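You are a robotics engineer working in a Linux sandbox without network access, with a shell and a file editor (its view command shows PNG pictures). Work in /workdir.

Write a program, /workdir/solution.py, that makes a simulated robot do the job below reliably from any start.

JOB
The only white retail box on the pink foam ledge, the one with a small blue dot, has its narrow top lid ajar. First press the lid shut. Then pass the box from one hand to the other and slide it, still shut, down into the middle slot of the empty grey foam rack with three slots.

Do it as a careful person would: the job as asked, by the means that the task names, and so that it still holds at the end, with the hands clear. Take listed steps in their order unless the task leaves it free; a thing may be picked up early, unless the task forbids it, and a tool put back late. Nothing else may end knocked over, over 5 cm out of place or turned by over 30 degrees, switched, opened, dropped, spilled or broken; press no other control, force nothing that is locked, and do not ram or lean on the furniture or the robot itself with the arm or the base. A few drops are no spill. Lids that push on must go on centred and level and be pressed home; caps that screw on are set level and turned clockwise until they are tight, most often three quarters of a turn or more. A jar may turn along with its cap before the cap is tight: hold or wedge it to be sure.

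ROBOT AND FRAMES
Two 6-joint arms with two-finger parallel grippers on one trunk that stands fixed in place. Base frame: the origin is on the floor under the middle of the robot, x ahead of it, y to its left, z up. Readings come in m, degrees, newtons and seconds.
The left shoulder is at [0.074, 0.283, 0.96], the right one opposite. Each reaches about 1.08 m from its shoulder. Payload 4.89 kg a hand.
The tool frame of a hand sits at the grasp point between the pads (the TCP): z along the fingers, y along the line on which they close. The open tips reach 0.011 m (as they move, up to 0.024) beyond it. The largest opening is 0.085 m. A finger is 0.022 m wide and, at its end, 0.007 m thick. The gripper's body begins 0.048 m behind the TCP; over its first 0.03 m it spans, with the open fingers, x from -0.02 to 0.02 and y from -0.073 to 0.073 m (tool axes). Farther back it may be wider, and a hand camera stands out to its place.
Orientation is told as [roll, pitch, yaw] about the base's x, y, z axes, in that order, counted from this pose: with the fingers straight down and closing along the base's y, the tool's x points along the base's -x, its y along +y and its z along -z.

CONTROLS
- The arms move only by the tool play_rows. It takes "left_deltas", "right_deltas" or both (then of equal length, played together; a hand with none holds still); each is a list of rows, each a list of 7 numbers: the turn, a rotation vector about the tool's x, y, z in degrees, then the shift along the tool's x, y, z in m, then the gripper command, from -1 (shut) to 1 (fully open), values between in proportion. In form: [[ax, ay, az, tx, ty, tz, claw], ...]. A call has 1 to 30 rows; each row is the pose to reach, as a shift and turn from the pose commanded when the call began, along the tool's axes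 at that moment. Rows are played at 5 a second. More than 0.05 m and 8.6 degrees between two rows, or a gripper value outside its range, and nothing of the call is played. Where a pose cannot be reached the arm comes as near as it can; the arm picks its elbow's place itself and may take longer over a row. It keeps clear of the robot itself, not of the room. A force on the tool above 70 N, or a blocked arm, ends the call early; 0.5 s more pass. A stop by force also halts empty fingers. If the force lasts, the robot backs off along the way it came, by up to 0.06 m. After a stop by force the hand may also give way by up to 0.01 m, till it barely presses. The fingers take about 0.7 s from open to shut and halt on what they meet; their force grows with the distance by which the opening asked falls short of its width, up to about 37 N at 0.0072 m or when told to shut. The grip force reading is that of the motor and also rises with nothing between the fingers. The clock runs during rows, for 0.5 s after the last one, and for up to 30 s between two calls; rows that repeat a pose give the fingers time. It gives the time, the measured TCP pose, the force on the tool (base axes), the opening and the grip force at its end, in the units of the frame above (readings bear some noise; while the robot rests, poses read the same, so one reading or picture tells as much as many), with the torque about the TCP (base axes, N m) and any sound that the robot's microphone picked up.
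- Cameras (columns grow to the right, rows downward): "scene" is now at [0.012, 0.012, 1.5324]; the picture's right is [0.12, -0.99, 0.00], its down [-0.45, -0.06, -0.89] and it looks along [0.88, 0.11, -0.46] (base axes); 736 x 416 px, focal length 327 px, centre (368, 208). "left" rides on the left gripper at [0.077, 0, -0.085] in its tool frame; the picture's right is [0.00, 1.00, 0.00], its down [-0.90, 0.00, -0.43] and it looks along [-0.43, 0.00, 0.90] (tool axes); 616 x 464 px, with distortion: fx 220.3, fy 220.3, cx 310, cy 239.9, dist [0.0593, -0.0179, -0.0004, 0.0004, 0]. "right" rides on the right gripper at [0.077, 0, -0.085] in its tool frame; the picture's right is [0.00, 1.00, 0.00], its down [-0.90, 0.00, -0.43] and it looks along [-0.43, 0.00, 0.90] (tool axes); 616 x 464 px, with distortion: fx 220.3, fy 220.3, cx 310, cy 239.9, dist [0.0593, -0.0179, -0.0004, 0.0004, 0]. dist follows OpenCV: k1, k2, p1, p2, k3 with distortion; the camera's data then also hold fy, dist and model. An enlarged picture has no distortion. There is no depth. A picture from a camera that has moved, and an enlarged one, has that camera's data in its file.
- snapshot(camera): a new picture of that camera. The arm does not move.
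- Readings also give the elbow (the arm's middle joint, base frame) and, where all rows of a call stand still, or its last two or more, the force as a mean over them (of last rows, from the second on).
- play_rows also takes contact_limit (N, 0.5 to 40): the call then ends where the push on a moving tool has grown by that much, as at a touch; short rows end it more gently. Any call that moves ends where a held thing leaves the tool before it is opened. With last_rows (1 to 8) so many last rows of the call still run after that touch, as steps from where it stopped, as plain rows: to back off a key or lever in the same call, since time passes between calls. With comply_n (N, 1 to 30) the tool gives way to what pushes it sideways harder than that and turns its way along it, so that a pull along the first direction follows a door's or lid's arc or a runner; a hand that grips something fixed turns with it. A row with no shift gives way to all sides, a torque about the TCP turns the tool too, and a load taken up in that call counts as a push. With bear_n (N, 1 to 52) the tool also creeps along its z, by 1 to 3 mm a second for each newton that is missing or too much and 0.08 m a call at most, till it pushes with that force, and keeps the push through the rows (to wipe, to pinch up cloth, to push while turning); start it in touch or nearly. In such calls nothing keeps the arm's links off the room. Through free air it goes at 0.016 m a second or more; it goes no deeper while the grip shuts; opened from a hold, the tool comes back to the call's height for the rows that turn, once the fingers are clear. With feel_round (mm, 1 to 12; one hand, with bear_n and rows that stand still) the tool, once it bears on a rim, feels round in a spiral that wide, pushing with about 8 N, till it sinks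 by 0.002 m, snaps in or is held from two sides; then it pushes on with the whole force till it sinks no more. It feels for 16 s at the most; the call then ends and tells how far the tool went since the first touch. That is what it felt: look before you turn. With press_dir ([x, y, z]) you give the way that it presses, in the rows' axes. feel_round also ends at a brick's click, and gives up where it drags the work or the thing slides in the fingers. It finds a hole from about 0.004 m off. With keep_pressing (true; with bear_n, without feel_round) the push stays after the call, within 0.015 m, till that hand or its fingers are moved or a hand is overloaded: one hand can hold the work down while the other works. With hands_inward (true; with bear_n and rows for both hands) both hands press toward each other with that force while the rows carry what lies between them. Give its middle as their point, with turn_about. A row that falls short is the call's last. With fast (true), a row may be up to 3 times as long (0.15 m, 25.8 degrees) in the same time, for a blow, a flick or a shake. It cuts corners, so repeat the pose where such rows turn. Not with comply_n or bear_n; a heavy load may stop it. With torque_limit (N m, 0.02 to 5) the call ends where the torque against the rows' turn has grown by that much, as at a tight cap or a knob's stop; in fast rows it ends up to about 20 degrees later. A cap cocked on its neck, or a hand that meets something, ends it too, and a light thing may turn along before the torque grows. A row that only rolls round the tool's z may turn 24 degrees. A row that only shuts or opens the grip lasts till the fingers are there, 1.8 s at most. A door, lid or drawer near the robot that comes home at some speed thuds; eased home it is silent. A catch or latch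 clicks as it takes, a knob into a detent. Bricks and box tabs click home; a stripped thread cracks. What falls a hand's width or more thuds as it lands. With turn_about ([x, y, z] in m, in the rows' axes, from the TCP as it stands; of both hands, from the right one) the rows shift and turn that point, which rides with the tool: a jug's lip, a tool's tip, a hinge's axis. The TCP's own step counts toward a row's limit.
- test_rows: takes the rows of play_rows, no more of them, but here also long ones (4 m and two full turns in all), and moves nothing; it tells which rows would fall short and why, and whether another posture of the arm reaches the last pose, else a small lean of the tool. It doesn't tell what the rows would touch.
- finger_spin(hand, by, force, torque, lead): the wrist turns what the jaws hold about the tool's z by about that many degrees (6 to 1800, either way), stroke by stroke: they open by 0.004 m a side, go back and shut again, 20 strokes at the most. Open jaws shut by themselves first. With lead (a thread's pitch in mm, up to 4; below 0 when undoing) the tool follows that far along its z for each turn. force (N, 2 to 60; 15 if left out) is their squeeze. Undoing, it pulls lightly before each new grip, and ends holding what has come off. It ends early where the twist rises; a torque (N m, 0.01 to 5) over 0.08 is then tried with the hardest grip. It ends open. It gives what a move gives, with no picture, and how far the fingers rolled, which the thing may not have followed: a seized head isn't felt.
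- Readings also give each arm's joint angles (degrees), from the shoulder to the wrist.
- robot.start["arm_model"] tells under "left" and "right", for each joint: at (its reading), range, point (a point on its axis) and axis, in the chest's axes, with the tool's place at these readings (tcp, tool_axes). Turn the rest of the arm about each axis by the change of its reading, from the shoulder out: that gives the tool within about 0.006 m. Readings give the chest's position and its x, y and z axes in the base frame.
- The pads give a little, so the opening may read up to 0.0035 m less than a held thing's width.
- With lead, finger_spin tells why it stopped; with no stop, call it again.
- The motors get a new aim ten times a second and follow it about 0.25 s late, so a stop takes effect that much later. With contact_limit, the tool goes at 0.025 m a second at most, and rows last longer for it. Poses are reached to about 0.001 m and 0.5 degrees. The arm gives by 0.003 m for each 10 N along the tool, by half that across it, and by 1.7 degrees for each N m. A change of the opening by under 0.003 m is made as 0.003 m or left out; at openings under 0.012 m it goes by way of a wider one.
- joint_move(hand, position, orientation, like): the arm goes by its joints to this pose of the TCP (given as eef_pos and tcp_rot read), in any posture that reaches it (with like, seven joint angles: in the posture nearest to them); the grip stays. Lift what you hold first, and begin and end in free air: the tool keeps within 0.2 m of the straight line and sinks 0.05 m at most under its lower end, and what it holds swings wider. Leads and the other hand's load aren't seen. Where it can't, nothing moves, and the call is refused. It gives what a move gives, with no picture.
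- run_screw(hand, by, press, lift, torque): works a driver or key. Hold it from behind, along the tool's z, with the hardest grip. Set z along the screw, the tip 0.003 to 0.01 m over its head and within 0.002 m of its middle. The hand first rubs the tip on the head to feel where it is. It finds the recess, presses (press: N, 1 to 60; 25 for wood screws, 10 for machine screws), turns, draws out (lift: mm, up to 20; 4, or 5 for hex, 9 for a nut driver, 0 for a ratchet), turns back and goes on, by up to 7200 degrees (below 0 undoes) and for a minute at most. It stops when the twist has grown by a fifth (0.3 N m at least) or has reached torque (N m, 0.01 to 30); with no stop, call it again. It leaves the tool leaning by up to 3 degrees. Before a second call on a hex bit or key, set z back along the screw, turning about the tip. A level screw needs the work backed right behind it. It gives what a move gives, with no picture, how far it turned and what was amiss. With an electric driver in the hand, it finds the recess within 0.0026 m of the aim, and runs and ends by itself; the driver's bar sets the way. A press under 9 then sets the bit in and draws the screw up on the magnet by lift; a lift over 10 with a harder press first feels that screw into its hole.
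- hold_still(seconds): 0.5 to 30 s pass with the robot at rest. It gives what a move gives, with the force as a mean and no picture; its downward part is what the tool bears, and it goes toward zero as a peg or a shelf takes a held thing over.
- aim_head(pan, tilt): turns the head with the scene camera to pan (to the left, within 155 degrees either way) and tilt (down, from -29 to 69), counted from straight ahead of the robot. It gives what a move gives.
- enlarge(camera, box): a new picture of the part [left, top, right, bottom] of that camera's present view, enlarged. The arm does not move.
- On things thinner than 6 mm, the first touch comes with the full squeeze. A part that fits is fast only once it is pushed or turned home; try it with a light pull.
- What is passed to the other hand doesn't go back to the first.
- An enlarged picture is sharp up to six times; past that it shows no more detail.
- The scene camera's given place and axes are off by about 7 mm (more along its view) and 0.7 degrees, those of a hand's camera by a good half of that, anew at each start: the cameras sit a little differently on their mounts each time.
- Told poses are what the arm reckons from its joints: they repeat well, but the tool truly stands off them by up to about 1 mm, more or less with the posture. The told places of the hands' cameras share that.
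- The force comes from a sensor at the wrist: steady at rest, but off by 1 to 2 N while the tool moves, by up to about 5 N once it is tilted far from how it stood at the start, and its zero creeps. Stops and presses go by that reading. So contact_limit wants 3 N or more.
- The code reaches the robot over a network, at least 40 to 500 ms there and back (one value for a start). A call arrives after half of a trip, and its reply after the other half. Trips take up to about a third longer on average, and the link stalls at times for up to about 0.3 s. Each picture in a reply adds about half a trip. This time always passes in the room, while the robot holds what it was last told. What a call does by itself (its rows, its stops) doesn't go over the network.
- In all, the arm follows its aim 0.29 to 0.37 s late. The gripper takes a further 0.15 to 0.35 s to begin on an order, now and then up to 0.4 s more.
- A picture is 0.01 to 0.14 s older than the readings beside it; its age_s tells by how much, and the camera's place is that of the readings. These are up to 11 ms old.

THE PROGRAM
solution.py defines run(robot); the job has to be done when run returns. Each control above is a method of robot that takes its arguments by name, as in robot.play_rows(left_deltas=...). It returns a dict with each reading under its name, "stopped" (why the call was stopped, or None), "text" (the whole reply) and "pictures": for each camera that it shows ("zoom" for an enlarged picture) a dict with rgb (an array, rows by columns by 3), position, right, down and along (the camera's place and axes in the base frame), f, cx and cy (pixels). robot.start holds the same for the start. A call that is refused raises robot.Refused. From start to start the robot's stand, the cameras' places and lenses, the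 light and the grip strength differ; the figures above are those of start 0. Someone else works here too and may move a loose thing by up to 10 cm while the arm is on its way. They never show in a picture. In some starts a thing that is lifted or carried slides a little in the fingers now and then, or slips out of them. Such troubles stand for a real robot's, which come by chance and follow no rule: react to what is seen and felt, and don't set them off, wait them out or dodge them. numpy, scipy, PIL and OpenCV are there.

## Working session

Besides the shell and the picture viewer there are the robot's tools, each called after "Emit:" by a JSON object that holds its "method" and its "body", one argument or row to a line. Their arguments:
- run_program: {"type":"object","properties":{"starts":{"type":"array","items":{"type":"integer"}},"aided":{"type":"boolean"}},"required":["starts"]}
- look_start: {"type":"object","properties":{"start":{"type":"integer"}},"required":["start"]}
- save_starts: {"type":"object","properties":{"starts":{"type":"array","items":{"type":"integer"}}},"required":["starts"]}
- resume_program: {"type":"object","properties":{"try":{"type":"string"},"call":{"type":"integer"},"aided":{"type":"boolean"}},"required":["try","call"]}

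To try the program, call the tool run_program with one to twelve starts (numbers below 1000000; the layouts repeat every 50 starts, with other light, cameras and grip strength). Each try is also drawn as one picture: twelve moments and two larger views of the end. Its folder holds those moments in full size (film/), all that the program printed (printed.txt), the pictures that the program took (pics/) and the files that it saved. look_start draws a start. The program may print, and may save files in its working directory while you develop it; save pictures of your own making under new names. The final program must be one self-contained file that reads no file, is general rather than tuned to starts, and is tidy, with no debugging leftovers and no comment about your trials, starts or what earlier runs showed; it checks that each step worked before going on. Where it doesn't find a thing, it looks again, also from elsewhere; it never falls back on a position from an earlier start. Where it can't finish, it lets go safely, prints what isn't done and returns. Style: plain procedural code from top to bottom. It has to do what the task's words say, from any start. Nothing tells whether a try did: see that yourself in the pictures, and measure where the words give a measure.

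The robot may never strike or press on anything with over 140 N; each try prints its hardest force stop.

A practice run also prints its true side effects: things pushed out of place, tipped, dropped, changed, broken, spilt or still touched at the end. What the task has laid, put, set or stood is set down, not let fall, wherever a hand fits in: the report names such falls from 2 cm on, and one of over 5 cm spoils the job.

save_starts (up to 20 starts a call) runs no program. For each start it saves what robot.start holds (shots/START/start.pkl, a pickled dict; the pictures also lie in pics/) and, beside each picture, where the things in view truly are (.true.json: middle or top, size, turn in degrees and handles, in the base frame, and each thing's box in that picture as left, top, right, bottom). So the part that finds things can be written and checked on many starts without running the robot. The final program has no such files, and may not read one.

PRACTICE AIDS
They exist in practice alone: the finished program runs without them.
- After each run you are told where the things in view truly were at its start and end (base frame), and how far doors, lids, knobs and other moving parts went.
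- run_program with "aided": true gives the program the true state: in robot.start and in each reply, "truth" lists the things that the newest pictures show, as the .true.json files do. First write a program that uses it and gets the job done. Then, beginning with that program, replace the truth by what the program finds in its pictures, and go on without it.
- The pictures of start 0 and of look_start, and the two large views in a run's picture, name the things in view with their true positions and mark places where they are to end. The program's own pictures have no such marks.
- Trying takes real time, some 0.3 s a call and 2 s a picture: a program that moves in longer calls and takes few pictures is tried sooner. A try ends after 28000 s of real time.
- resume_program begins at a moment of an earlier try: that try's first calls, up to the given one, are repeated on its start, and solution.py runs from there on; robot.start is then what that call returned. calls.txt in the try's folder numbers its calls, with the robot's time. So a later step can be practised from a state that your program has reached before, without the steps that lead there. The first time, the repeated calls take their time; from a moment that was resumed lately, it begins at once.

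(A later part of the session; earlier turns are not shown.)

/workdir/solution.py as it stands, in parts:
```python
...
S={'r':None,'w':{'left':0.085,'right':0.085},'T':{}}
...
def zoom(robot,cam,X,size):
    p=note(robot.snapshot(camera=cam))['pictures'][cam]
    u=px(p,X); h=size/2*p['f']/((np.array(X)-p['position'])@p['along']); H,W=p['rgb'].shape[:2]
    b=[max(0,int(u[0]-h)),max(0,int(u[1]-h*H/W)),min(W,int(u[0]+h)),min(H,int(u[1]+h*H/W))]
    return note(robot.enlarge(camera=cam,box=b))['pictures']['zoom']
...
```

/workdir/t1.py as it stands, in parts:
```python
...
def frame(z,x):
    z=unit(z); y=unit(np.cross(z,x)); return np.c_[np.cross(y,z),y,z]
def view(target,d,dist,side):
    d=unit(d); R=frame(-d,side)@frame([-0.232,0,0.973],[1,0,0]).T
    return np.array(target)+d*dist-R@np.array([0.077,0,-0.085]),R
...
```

View /tmp/m.png

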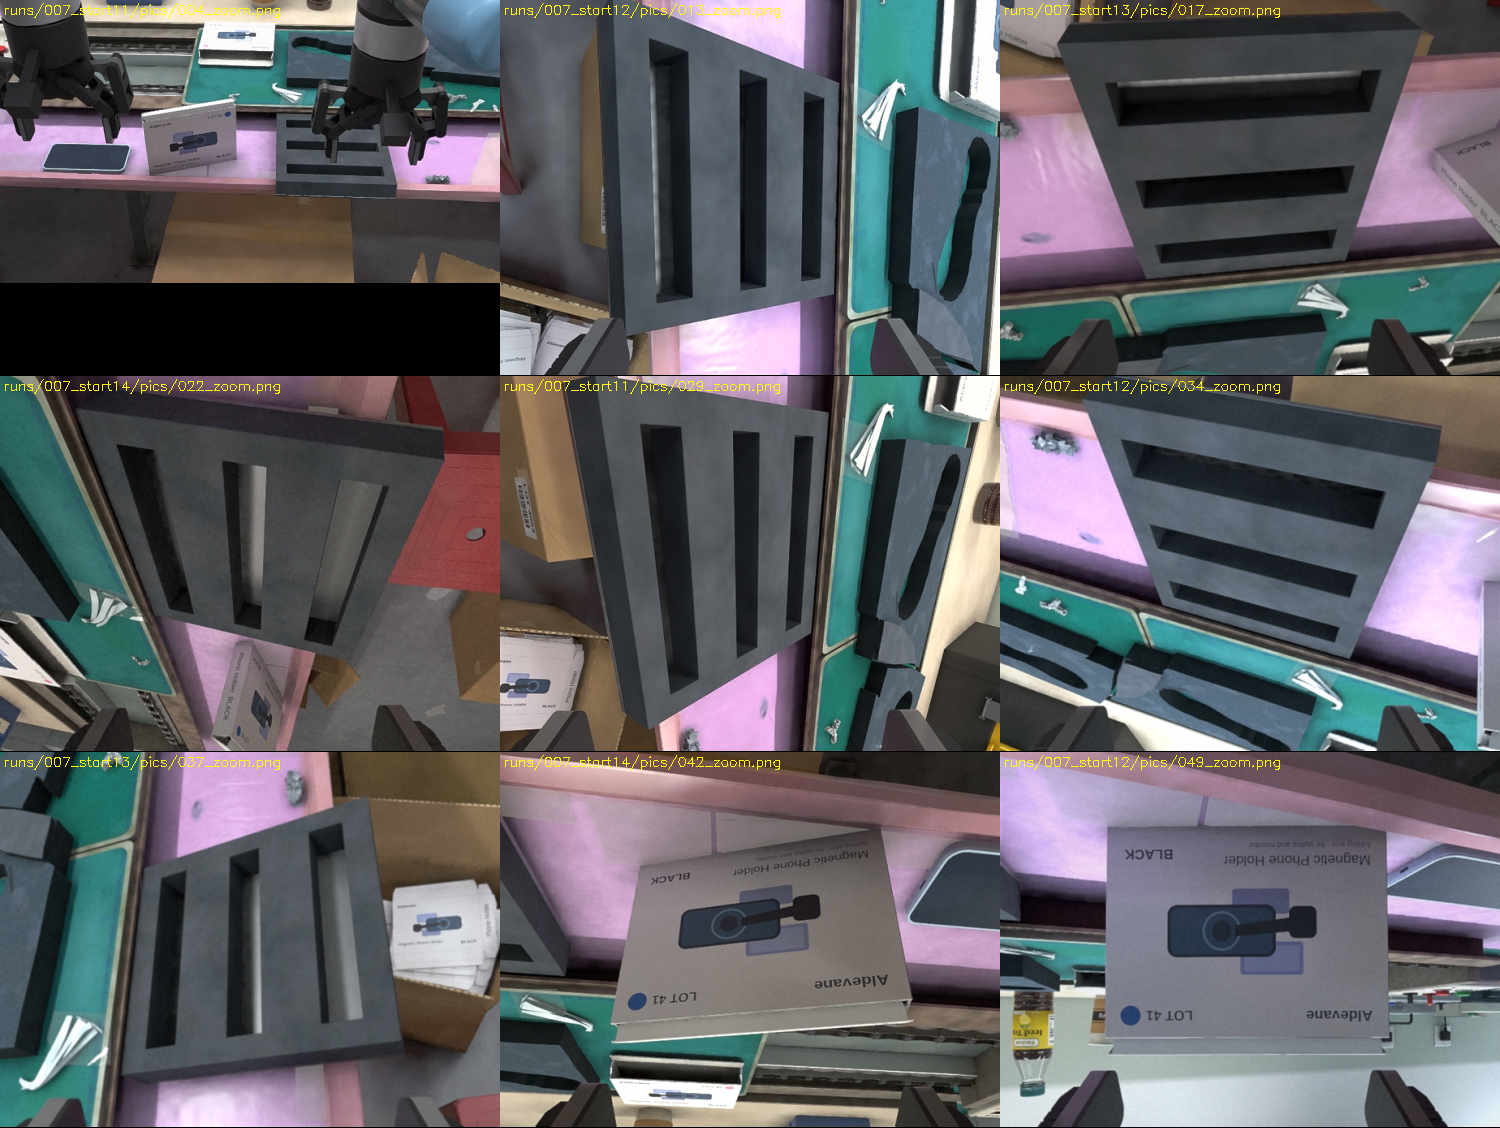

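```bash
cd /workdir; cat > dev.py <<'E'
import numpy as np,cv2,json,glob
from scipy.spatial.transform import Rotation as Rot
np.set_printoptions(precision=3,suppress=True,linewidth=170)
def load(f):
    p=json.load(open(f[:-4]+'.json'))
    for k in('position','right','down','along'): p[k]=np.array(p[k])
    p['rgb']=cv2.imread(f)[:,:,::-1].copy(); p['file']=f; return p
OFF={0:(0,0),1:(-0.05,0.05),2:(-0.1,0),3:(-0.05,0)}
def T(R,p):
    M=np.eye(4);M[:3,:3]=R;M[:3,3]=p;return M
def rz(d): return Rot.from_euler('z',d,degrees=True).as_matrix()
def true_box(l): return T(rz(-72),np.array([0.906,0.158,0.8125])+[*OFF[l],0])
def true_rack(l): return T(Rot.from_euler('y',4.3,degrees=True).as_matrix()@rz(-90),np.array([0.9173,-0.1,0.792])+[*OFF[l],0])
def zooms(d): return [load(f) for f in sorted(glob.glob(d+'/pics/*zoom.png'))]
E
python3 - <<'E'
from dev import *
def rect(p,M,ax,ay,o,w,h,res=0.00025):
    u,v=np.meshgrid(np.arange(-w,w,res),np.arange(h,-h,-res))
    X=(u[...,None]*ax+v[...,None]*np.array(ay)+o)@M[:3,:3].T+M[:3,3]-p['position']
    z=X@p['along']; im=cv2.remap(p['rgb'],(p['cx']-.5+p['f']*(X@p['right'])/z).astype('f4'),(p['cy']-.5+p['f']*(X@p['down'])/z).astype('f4'),1)
    return im[:,:,::-1]
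a=rect(zooms('runs/007_start13')[4],true_rack(1),[1,0,0],[0,1,0],[0,0,0],0.12,0.12,0.0004)
b=rect(zooms('runs/007_start12')[10],true_box(0),[1,0,0],[0,0,1],[0,-0.0125,0],0.1,0.075)
cv2.imwrite('/tmp/m.png',np.hstack([cv2.convertScaleAbs(a,alpha=2),cv2.convertScaleAbs(b,alpha=1.5)[:600]]))
E
```

```text
(no output)
```

View /tmp/m.png

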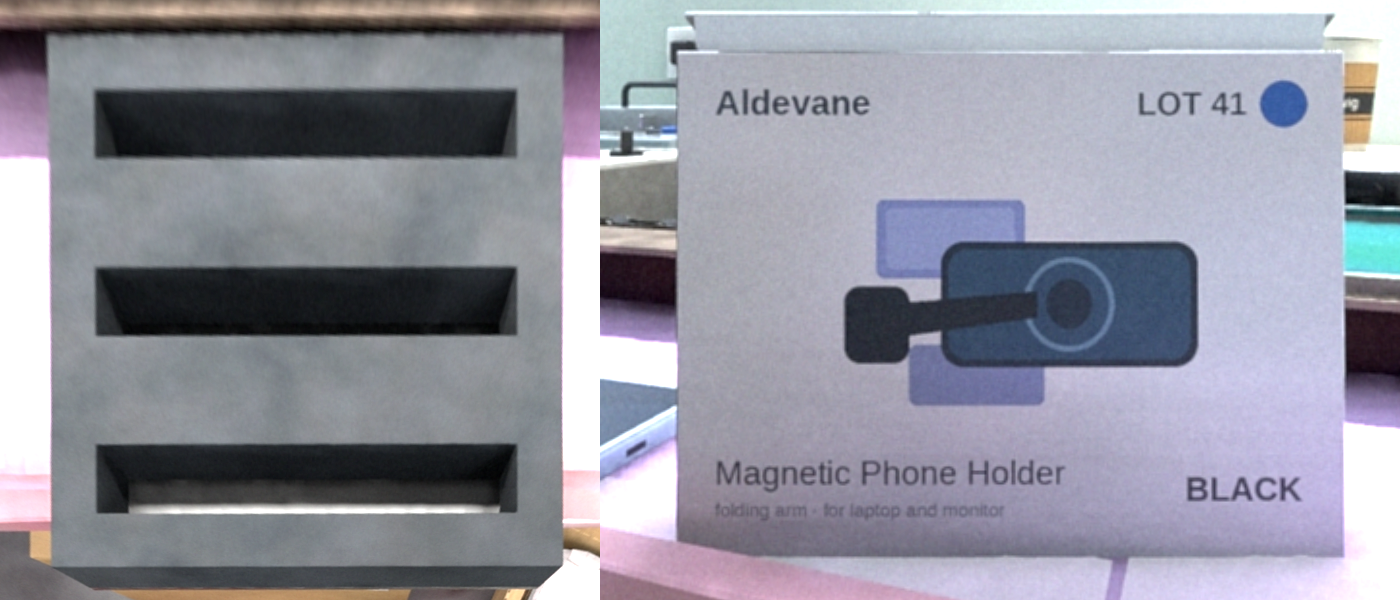

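```bash
cd /workdir; cat > p1_vision.py <<'E'
"""Shut the lid of the blue-dot box, pass the box from the left hand to the right
and slide it into the middle slot of the foam rack.

Poses are 4 x 4 matrices in the base frame. The box and the rack have x along
their length (to the right), y away from the robot and z up; the box has its
origin at its middle, the rack at the mouth of its middle slot. Both are found
by matching their pattern in a picture and measured by fitting their edges.
"""
from itertools import product

import cv2
import numpy as np
from scipy.spatial.transform import Rotation

X, Y, Z = np.eye(3)

# Shapes of the things, in m. Patches are (left, right, bottom, top, grey).
BOX_HALF = np.array([0.0825, 0.0125, 0.0625])
LID_CARD = 0.001
DOT_CENTRE, DOT_RADIUS = np.array([0.0677, -0.0125, 0.0496]), 0.0059
BOX_PRINT = [(-0.033, 0.004, 0.006, 0.026, 0.7), (-0.025, 0.008, -0.025, -0.010, 0.65),
             (-0.017, 0.047, -0.016, 0.015, 0.3), (-0.041, -0.025, -0.015, 0.004, 0.2),
             (-0.025, -0.017, -0.007, 0.001, 0.2), (0.062, 0.073, 0.044, 0.055, 0.45),
             (-0.073, -0.035, 0.047, 0.053, 0.7), (0.032, 0.058, 0.047, 0.053, 0.8),
             (-0.073, 0.013, -0.045, -0.039, 0.8), (0.044, 0.072, -0.049, -0.043, 0.7)]
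PRINT_EDGES = [((-0.012, 0.0154), (0.042, 0.0154)), ((0.0465, 0.011), (0.0465, -0.011)),
               ((0.042, -0.0156), (0.010, -0.0156)), ((-0.038, 0.0042), (-0.028, 0.0042)),
               ((-0.028, -0.0146), (-0.038, -0.0146)), ((-0.041, -0.011), (-0.041, 0.001)),
               ((-0.031, 0.0258), (0.001, 0.0258)), ((-0.0331, 0.009), (-0.0331, 0.024)),
               ((0.006, -0.025), (-0.023, -0.025))]
RACK_HALF = np.array([0.102, 0.105])
SLOT_HALF = np.array([0.0835, 0.0135])
SLOT_PITCH = 0.0705
SLOT_DEPTH = 0.030

# The gripper, in the tool frame.
FULL_WIDTH = 0.085
CAMERA_PLACE = np.array([0.077, 0.0, -0.085])
CAMERA_AIM = np.array([-0.232, 0.0, 0.973])  # a line of sight that clears the fingers

PATTERN_PIXEL = 0.0025
EDGE_STEP = 0.003


class Trouble(Exception):
    """A step could not be finished."""


# ---------------------------------------------------------------- geometry

def unit(v):
    return v / np.linalg.norm(v, axis=-1, keepdims=True)


def pose_of(place=(0, 0, 0), axes=np.eye(3)):
    pose = np.eye(4)
    pose[:3, :3], pose[:3, 3] = axes, place
    return pose


def turn(axis, degrees):
    return pose_of(axes=Rotation.from_rotvec(np.radians(degrees) * axis).as_matrix())


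def axes_along(z, x):
    """Axes with the given z and with x as near to the given one as it can be."""
    y = unit(np.cross(z, x))
    return np.column_stack([np.cross(y, unit(z)), y, unit(z)])


def apply(pose, points):
    return points @ pose[:3, :3].T + pose[:3, 3]


def step_between(a, b):
    """Shift (m) and rotation vector (rad) from pose a to pose b, in a's axes."""
    change = np.linalg.solve(a, b)
    return np.r_[change[:3, 3], Rotation.from_matrix(change[:3, :3]).as_rotvec()]


def stepped(pose, step):
    return pose @ pose_of(step[:3], Rotation.from_rotvec(step[3:]).as_matrix())


def apart(a, b):
    """Distance (m) and angle (degrees) between two poses."""
    step = step_between(a, b)
    return np.linalg.norm(step[:3]), np.degrees(np.linalg.norm(step[3:]))


def spread(metres, degrees):
    """Six standard deviations of a pose, from one or three of each kind."""
    return np.r_[np.ones(3) * metres, np.ones(3) * np.radians(degrees)]


# ---------------------------------------------------------------- models

def edge_samples(start, end, darker=(0, 0, 0), facing=(0, 0, 0)):
    """Rows of point, tangent, darker side (zero: either) and the face that the edge lies on."""
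    start, end = np.array(start, float), np.array(end, float)
    count = max(1, round(np.linalg.norm(end - start) / EDGE_STEP))
    points = start + np.outer((np.arange(count) + 0.5) / count, end - start)
    return [np.array([point, unit(end - start), darker, facing]) for point in points]


def draw_pattern(half, patches):
    x, y = np.meshgrid(*[np.arange(-round(h / PATTERN_PIXEL), round(h / PATTERN_PIXEL) + 1)
                         * PATTERN_PIXEL for h in half])
    pattern = np.ones(x.shape, np.float32)
    for left, right, bottom, top, grey in patches:
        cover = np.clip(np.minimum(x - left, right - x) / PATTERN_PIXEL + 0.5, 0, 1)
        cover *= np.clip(np.minimum(y - bottom, top - y) / PATTERN_PIXEL + 0.5, 0, 1)
        pattern += cover * (grey - pattern)
    return cv2.GaussianBlur(pattern, (0, 0), 0.8)


def box_model():
    edges = []
    for axis in range(3):
        for signs in product((-1, 1), repeat=2):
            start = np.insert(signs, axis, -1) * BOX_HALF
            end = np.insert(signs, axis, 1) * BOX_HALF
            start[2] += LID_CARD * (start[2] > 0)
            end[2] += LID_CARD * (end[2] > 0)
            edges += edge_samples(start, end)
    for (x0, z0), (x1, z1) in PRINT_EDGES:
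        start, end = np.array([x0, -BOX_HALF[1], z0]), np.array([x1, -BOX_HALF[1], z1])
        edges += edge_samples(start, end, np.cross(Y, unit(end - start)), -Y)
    for angle in np.radians(np.arange(0, 360, 20)):
        outward = np.cos(angle) * X + np.sin(angle) * Z
        edges.append(np.array([DOT_CENTRE + DOT_RADIUS * outward, np.cross(Y, outward), -outward, -Y]))
    return {"edges": np.array(edges), "solid": (pose_of(), BOX_HALF - 0.0003),
            "face": pose_of(-BOX_HALF[1] * Y) @ turn(X, 90),
            "pattern": draw_pattern(BOX_HALF[::2] - 0.005, BOX_PRINT)}


def rack_model():
    edges, patches = [], []
    for centre, half, dark in [(0, RACK_HALF, 0)] + [(k * SLOT_PITCH, SLOT_HALF, 1) for k in (-1, 0, 1)]:
        corners = [np.array([sx * half[0], centre + sy * half[1], 0])
                   for sx, sy in ((-1, -1), (1, -1), (1, 1), (-1, 1), (-1, -1))]
        for start, end in zip(corners, corners[1:]):
            edges += edge_samples(start, end, dark * np.cross(Z, unit(end - start)), Z)
        if dark:
            patches.append((-half[0], half[0], centre - half[1], centre + half[1], 0.3))
    return {"edges": np.array(edges), "solid": (pose_of(-0.0175 * Z), np.r_[RACK_HALF, 0.017]),
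            "face": pose_of(), "pattern": draw_pattern(RACK_HALF - 0.005, patches)}


BOX, RACK = box_model(), rack_model()


def solid_at(model, pose):
    return pose @ model["solid"][0], model["solid"][1]


# ---------------------------------------------------------------- vision

def view_of(picture, mount_error, solids):
    """A picture made ready for measuring, with the solids that may hide things in it."""
    axes = np.column_stack([picture["right"], picture["down"], picture["along"]])
    camera = pose_of(picture["position"], Rotation.from_matrix(axes).as_matrix())
    return {"image": cv2.GaussianBlur(picture["rgb"].astype(np.float32), (0, 0), 0.9),
            "camera": stepped(camera, mount_error), "f": picture["f"],
            "centre": np.array([picture["cx"], picture["cy"]]) - 0.5, "solids": list(solids)}


def project(view, points):
    local = apply(np.linalg.inv(view["camera"]), points)
    depth = np.maximum(local[..., 2], 1e-4)
    return view["f"] * local[..., :2] / depth[..., None] + view["centre"], depth


def colours_at(view, pixels):
    return cv2.remap(view["image"], pixels.astype(np.float32), None, cv2.INTER_LINEAR,
                     borderMode=cv2.BORDER_REPLICATE)


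def visible(view, points, solids=()):
    """Which points lie in the picture and behind none of the solids."""
    pixels, depth = project(view, points)
    size = np.array(view["image"].shape[1::-1])
    seen = (depth > 0.02) & np.all((pixels > 5) & (pixels < size - 6), axis=1)
    for pose, half in view["solids"] + list(solids):
        inverse = np.linalg.inv(pose)
        eye = apply(inverse, view["camera"][:3, 3])
        rays = apply(inverse, points) - eye + 1e-12
        bounds = np.sort([(-half - eye) / rays, (half - eye) / rays], axis=0)
        enter, leave = bounds[0].max(axis=1), bounds[1].min(axis=1)
        seen &= ~((enter < leave) & (enter < 1) & (leave > 0))
    return seen


def match_pattern(view, model, guesses, radius):
    """The best match of the model's pattern in the faces' planes, around the guessed poses."""
    depth = project(view, guesses[0][:3, 3])[1]
    grey = cv2.GaussianBlur(view["image"].mean(axis=2), (0, 0), 0.6 * PATTERN_PIXEL * view["f"] / depth)
    lens = np.array([[view["f"], 0, view["centre"][0]], [0, view["f"], view["centre"][1]], [0, 0, 1]])
    margin = round(radius / PATTERN_PIXEL)
    size = np.array(model["pattern"].shape[::-1]) + 2 * margin
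    corner = -(size - 1) / 2 * PATTERN_PIXEL
    grid = np.array([[PATTERN_PIXEL, 0, corner[0]], [0, PATTERN_PIXEL, corner[1]], [0, 0, 0], [0, 0, 1]])
    floor = 2.0 * (np.indices(size[::-1]).sum(axis=0) % 2).astype(np.float32)  # blank areas match nothing
    best_score, best_pose = -1.0, guesses[0]
    for guess in guesses:
        face = np.linalg.solve(view["camera"], guess @ model["face"])
        if face[:3, 2] @ unit(face[:3, 3]) > -0.2:
            continue
        flat = cv2.warpPerspective(grey, lens @ face[:3] @ grid, tuple(size.tolist()),
                                   flags=cv2.INTER_LINEAR | cv2.WARP_INVERSE_MAP,
                                   borderMode=cv2.BORDER_REPLICATE)
        _, score, _, at = cv2.minMaxLoc(cv2.matchTemplate(flat + floor, model["pattern"], cv2.TM_CCOEFF_NORMED))
        if score > best_score:
            shift = model["face"][:3, :2] @ ((np.array(at) - margin) * PATTERN_PIXEL)
            best_score, best_pose = score, guess @ pose_of(shift)
    return best_pose, best_score


def find_edges(view, model, pose, reach):
    """For each visible edge sample: how far off (px) the picture's edge lies, its weight,
    how a step of the pose moves it, and the pixels that the reach spans."""
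    local, tangents, darker, facing = model["edges"].transpose(1, 0, 2)
    points = apply(pose, local)
    sight = unit(apply(np.linalg.inv(pose), view["camera"][:3, 3]) - local)
    seen = visible(view, points, [solid_at(model, pose)])
    seen &= ((sight * facing).sum(axis=1) > 0.25) | ~facing.any(axis=1)
    seen &= np.abs((sight * tangents).sum(axis=1)) < 0.97
    if not seen.any():
        return np.zeros(0), np.zeros(0), np.zeros((0, 6)), np.zeros(0)
    local, tangents, darker = local[seen], tangents[seen], darker[seen]
    pixels, depth = project(view, points[seen])
    along = unit(project(view, apply(pose, local + 1e-4 * tangents))[0] - pixels)
    across = along[:, ::-1] * [-1, 1]
    polarity = np.sign(((project(view, apply(pose, local + 1e-4 * darker))[0] - pixels) * across).sum(axis=1))
    polarity *= darker.any(axis=1)

    span = np.maximum(reach * view["f"] / depth, 2.5)
    steps = np.arange(-np.ceil(span.max()) - 2, np.ceil(span.max()) + 3)
    line = pixels[:, None] + steps[:, None] * across[:, None]
    profile = np.mean([colours_at(view, line + k * along[:, None]) for k in (-2, -1, 0, 1, 2)], axis=0)
    slope = (profile[:, 2:] - profile[:, :-2]) / 2
    steps = steps[1:-1]
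    strength = np.where(polarity[:, None] == 0, np.sqrt((slope ** 2).mean(axis=2)),
                        -polarity[:, None] * slope.mean(axis=2))
    before, here, after = strength[:, :-2], strength[:, 1:-1], strength[:, 2:]
    steps = steps[1:-1]
    peaks = (here >= before) & (here > after) & (np.abs(steps) <= span[:, None])
    merit = np.sqrt(np.maximum(here, 0)) * peaks * np.exp(-(steps / span[:, None]) ** 2)
    rows, best = np.arange(len(merit)), merit.argmax(axis=1)
    before, here, after = before[rows, best], here[rows, best], after[rows, best]
    offset = steps[best] + np.clip(0.5 * (after - before) / np.maximum(2 * here - before - after, 1e-6), -1, 1)
    weight = np.clip((here - 1.0) / 3.0, 0, 1) * peaks[rows, best]

    ray = (pixels - view["centre"]) / view["f"]
    gradient = np.c_[across, -(across * ray).sum(axis=1)] * (view["f"] / depth)[:, None]
    gradient = gradient @ view["camera"][:3, :3].T @ pose[:3, :3]
    return offset, weight, np.c_[gradient, np.cross(local, gradient)], span


def fit_edges(views, model, guess, doubt, reach=0.008):
    """The pose that lays the model's edges on those in the views, and the share that fits.
    doubt is the spread of the guess in its own axes."""
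    pose, share = guess, 0.0
    for span_m in np.geomspace(reach, 0.001, 8):
        offset, weight, jacobian, span = map(np.concatenate, zip(*[
            find_edges(view, model, pose, span_m) for view in views]))
        if len(offset) < 25:
            return guess, 0.0
        step, strayed = np.zeros(6), step_between(guess, pose)
        for _ in range(5):
            trust = weight / (1 + ((offset - jacobian @ step) / (0.3 * span)) ** 2) ** 2 / (0.5 * span) ** 2
            step = np.linalg.solve(jacobian.T * trust @ jacobian + np.diag(doubt ** -2.0),
                                   jacobian.T * trust @ offset - strayed / doubt ** 2)
        pose = stepped(pose, step)
        share = np.mean((np.abs(offset - jacobian @ step) < 0.6 * span) & (weight > 0.2))
    return pose, share
E
cat >> dev.py <<'E'
def draw(S,view,model,pose,scale=1,solids=()):
    im=np.clip(view['image'][:,:,::-1],0,255).astype(np.uint8).copy()
    im=cv2.resize(im,None,fx=scale,fy=scale,interpolation=cv2.INTER_CUBIC)
    P=S.apply(pose,model['edges'][:,0]); v=S.visible(view,P,[S.solid_at(model,pose)])
    for u in S.project(view,P[v])[0]: 
        a=((u+.5)*scale-.5).round().astype(int); cv2.circle(im,tuple(map(int,a)),1,(0,255,0),-1)
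    return im
def seg_res(S,view,model,pose,reach=0.0015):
    """mean offset (mm, along the sample's outward direction) for each edge sample"""
    out={}
    E=model['edges']; key=[(tuple(np.round(e[1],2)),tuple(np.round((e[0]-e[1]*(e[0]@e[1]))*1000,1))) for e in E]
    for k in dict.fromkeys(key):
        m=dict(model); m['edges']=E[[i for i,a in enumerate(key) if a==k]]
        o,w,J,s=S.find_edges(view,m,pose,reach)
        if (w>0.3).sum()>=min(3,len(m['edges'])):
            g=J[w>0.3,:3]; out[k]=(o[w>0.3],g)
    return out
E
cat > t2.py <<'E'
from dev import *; import p1_vision as S, time
from collections import defaultdict
acc={'rack':defaultdict(list),'box':defaultdict(list)}
for s in (11,12,13,14):
    z=zooms(f'runs/007_start{s}'); l=s%4
    for i in range(1,11):
        name='box' if i in(1,9,10) else 'rack'; model=S.BOX if name=='box' else S.RACK; g=true_box(l) if name=='box' else true_rack(l)
        v=S.view_of(z[i],np.zeros(6),[])
        t=time.time(); p0,sc=S.match_pattern(v,model,[g],0.03)
        p,sh=S.fit_edges([v],model,p0,S.spread(0.02,5)); d=S.step_between(g,p)
        print(s,i,name,round(sc,2),round(sh,2),d[:3]*1000,np.degrees(d[3:]),round(time.time()-t,2)) if s in(11,12) else None
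        if i>2:
            for k,(o,gr) in seg_res(S,v,model,p).items(): acc[name][k].append((o,gr))
for name in acc:
    for k,L in acc[name].items():
        if name=='box' and max(map(abs,k[0]))<1: continue
        ax=[a for a in ((0,1) if name=='rack' else (0,2)) if abs(k[0][a])<0.5]
        if len(ax)!=1: continue
        m=[np.median(o/g[:,ax[0]])*1000 for o,g in L]
        print(name,np.array(k[1]),'axis',ax[0],len(L),round(np.median(m),2),round(np.std(m),2))
E
python3 t2.py
```

```text
11 1 box 0.89 0.9 [ 21.197   5.312 -10.659] [ 0.113 -0.744 -0.383] 0.03
11 2 rack 0.73 0.79 [18.395 11.636 -7.298] [-0.123 -0.791 -0.534] 0.03
11 3 rack 0.92 0.93 [ 3.061 -1.632 -1.316] [-0.189 -0.388  0.328] 0.03
11 4 rack 0.97 0.94 [2.827 2.651 2.063] [ 0.052 -0.353  0.349] 0.03
11 5 rack 0.51 0.89 [-1.673  1.945  2.934] [0.12  0.096 0.414] 0.04
11 6 rack 0.98 1.0 [-5.196 -9.17   2.288] [-0.333 -0.16  -0.044] 0.04
11 7 rack 0.96 1.0 [ 1.652 -8.586  5.126] [-0.021 -0.134  0.07 ] 0.03
11 8 rack 0.7 0.83 [-3.467  1.594  8.513] [-0.384 -0.035  0.141] 0.03
11 9 box 0.83 0.96 [  1.848 -10.268   3.762] [ 0.39  -0.134  0.045] 0.02
11 10 box 0.88 0.95 [ 3.742 -9.978 -0.6  ] [ 0.052 -0.171 -0.226] 0.02
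12 1 box 0.88 0.89 [-0.203  5.571 11.931] [ 0.685 -0.325  0.219] 0.03
12 2 rack 0.97 1.0 [-2.009  8.185 11.659] [ 0.357 -0.263  0.069] 0.03
12 3 rack 0.94 0.93 [-0.83   1.439 -1.249] [-0.078 -0.079 -0.101] 0.03
12 4 rack 0.93 0.93 [-0.827  0.447 -1.548] [-0.096  0.194  0.117] 0.03
12 5 rack 0.52 0.9 [-0.773 -0.093 -1.973] [-0.627  0.103  0.296] 0.04
12 6 rack 0.97 1.0 [-1.325 -1.964 -1.235] [-0.255  0.116  0.185] 0.04
12 7 rack 0.97 1.0 [ 2.309 -1.859  0.455] [-0.429 -0.043 -0.099] 0.03
12 8 rack 0.66 0.84 [1.646 2.238 1.554] [-0.439 -0.481 -0.196] 0.03
12 9 box 0.82 0.94 [ 1.844 -2.636  0.169] [-0.029  0.04   0.017] 0.02
12 10 box 0.87 0.95 [ 2.511 -1.507 -0.7  ] [-0.527  0.023 -0.102] 0.02
rack [   0. -105.    0.] axis 1 24 -0.12 0.11
rack [102.   0.   0.] axis 0 24 -0.05 0.03
rack [  0. 105.   0.] axis 1 24 0.15 0.12
rack [-102.    0.    0.] axis 0 24 0.04 0.03
rack [  0. -84.   0.] axis 1 24 0.13 0.04
rack [83.5  0.   0. ] axis 0 24 0.17 0.04
rack [  0. -57.   0.] axis 1 24 0.49 0.2
rack [-83.5   0.    0. ] axis 0 24 -0.16 0.09
rack [  0.  -13.5   0. ] axis 1 24 -0.03 0.08
rack [ 0.  13.5  0. ] axis 1 24 0.05 0.08
rack [ 0. 57.  0.] axis 1 24 -0.18 0.09
rack [ 0. 84.  0.] axis 1 24 -0.16 0.19
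box [  0.  -12.5 -62.5] axis 2 8 -0.0 0.06
box [  0.  -12.5  63.5] axis 2 8 -0.1 0.07
box [ 0.  12.5 63.5] axis 2 7 0.5 0.44
box [-82.5 -12.5   0. ] axis 0 8 -0.12 0.19
box [ 82.5 -12.5   0. ] axis 0 8 0.12 0.21
box [  0.  -12.5  15.4] axis 2 8 0.06 0.06
box [ 46.5 -12.5   0. ] axis 0 8 -0.04 0.05
box [  0.  -12.5 -15.6] axis 2 8 0.12 0.04
box [  0.  -12.5   4.2] axis 2 8 0.18 0.1
box [  0.  -12.5 -14.6] axis 2 8 0.05 0.04
box [-41.  -12.5   0. ] axis 0 8 0.04 0.17
box [  0.  -12.5  25.8] axis 2 8 0.1 0.06
box [-33.1 -12.5   0. ] axis 0 8 -0.06 0.14
box [  0.  -12.5 -25. ] axis 2 8 -0.02 0.02
box [ 73.6 -12.5   0. ] axis 0 8 0.0 0.2
box [ 61.8 -12.5  -0. ] axis 0 8 0.14 0.15
```

```bash
cd /workdir; sed -i 's/^SLOT_HALF = .*/SLOT_HALF = np.array([0.0836, 0.0136])/; s/^SLOT_PITCH = .*/SLOT_PITCH = 0.0702/; s/^RACK_HALF = .*/RACK_HALF = np.array([0.102, 0.1051])/' p1_vision.py
cat > t3.py <<'E'
from dev import *; import p1_vision as S, time
from scipy.optimize import least_squares
for s in (11,12,13,14):
    z=zooms(f'runs/007_start{s}'); l=s%4; g=true_rack(l); obs=[]
    for i in range(3,9):
        v=S.view_of(z[i],np.zeros(6),[]); p0,sc=S.match_pattern(v,S.RACK,[g],0.03)
        p,sh=S.fit_edges([v],S.RACK,p0,S.spread(0.02,5)); obs.append((0 if i<6 else 1,v['camera'],np.linalg.solve(v['camera'],p)))
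    def res(x):
        P=S.stepped(g,x[:6]); m=x[6:].reshape(2,6)
        return np.concatenate([S.step_between(P,S.stepped(C,m[k])@O)/S.spread(0.0005,0.12) for k,C,O in obs]+[a/S.spread(0.0035,0.35) for a in m])
    r=least_squares(res,np.zeros(18),x_scale=0.001); u=np.r_[1000,1000,1000,57.3,57.3,57.3]
    print(s,'rack',r.x[:6]*u,'\n   right',r.x[6:12]*u,'left',r.x[12:]*u,'\n   rms',np.sqrt(((r.fun[:36].reshape(6,6)*S.spread(0.0005,0.12)*u)**2).mean(0)))
    for i in (9,10):
        v=S.view_of(z[i],r.x[12:],[]); p,sh=S.fit_edges([v],S.BOX,true_box(l),S.spread(0.02,5)); print('   box',S.step_between(true_box(l),p)*u,sh)
E
python3 t3.py
```

```text
11 rack [-0.22   0.677 -0.813 -0.177 -0.026  0.062] 
   right [ 2.144 -2.674  0.755  0.175 -0.046  0.43 ] left [ 3.684  0.984 10.174  0.152  0.058  0.089] 
   rms [0.227 0.302 0.316 0.052 0.023 0.024]
   box [-0.311 -0.51  -0.352  0.262 -0.     0.058] 0.9553072625698324
   box [-0.185  0.096 -0.524 -0.098 -0.08  -0.171] 0.9577464788732394
12 rack [ 0.146 -0.094  0.084 -0.263 -0.097  0.083] 
   right [ 0.715  1.816 -1.598  0.155 -0.23  -0.18 ] left [ 2.311  0.074  0.64  -0.225  0.023 -0.088] 
   rms [0.182 0.208 0.219 0.048 0.042 0.034]
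   box [-0.213 -0.98   0.74   0.179 -0.071  0.078] 0.9413407821229051
   box [ 0.191 -0.635  0.187 -0.304 -0.067 -0.077] 0.9549295774647887
13 rack [ 0.183  0.909  0.057 -0.107 -0.061  0.081] 
   right [ 2.876  2.078  3.394  0.344 -0.141 -0.008] left [ 3.938  1.987  2.395  0.126 -0.301  0.095] 
   rms [0.159 0.228 0.203 0.05  0.035 0.025]
   box [-0.024 -0.446  0.824  0.316 -0.048  0.114] 0.9441340782122905
   box [-0.103  0.475  0.286 -0.329 -0.078 -0.04 ] 0.9154929577464789
14 rack [-0.151  1.132 -0.666 -0.129  0.152 -0.132] 
   right [-0.201 -3.81  -0.909  0.076 -0.039  0.713] left [-0.186  1.424 -0.579 -0.193 -0.503 -0.409] 
   rms [0.191 0.408 0.413 0.045 0.033 0.044]
   box [-0.285 -0.034 -0.243  0.286  0.216 -0.137] 0.946927374301676
   box [ 0.059  1.257 -0.425 -0.282  0.259 -0.306] 0.923943661971831
```

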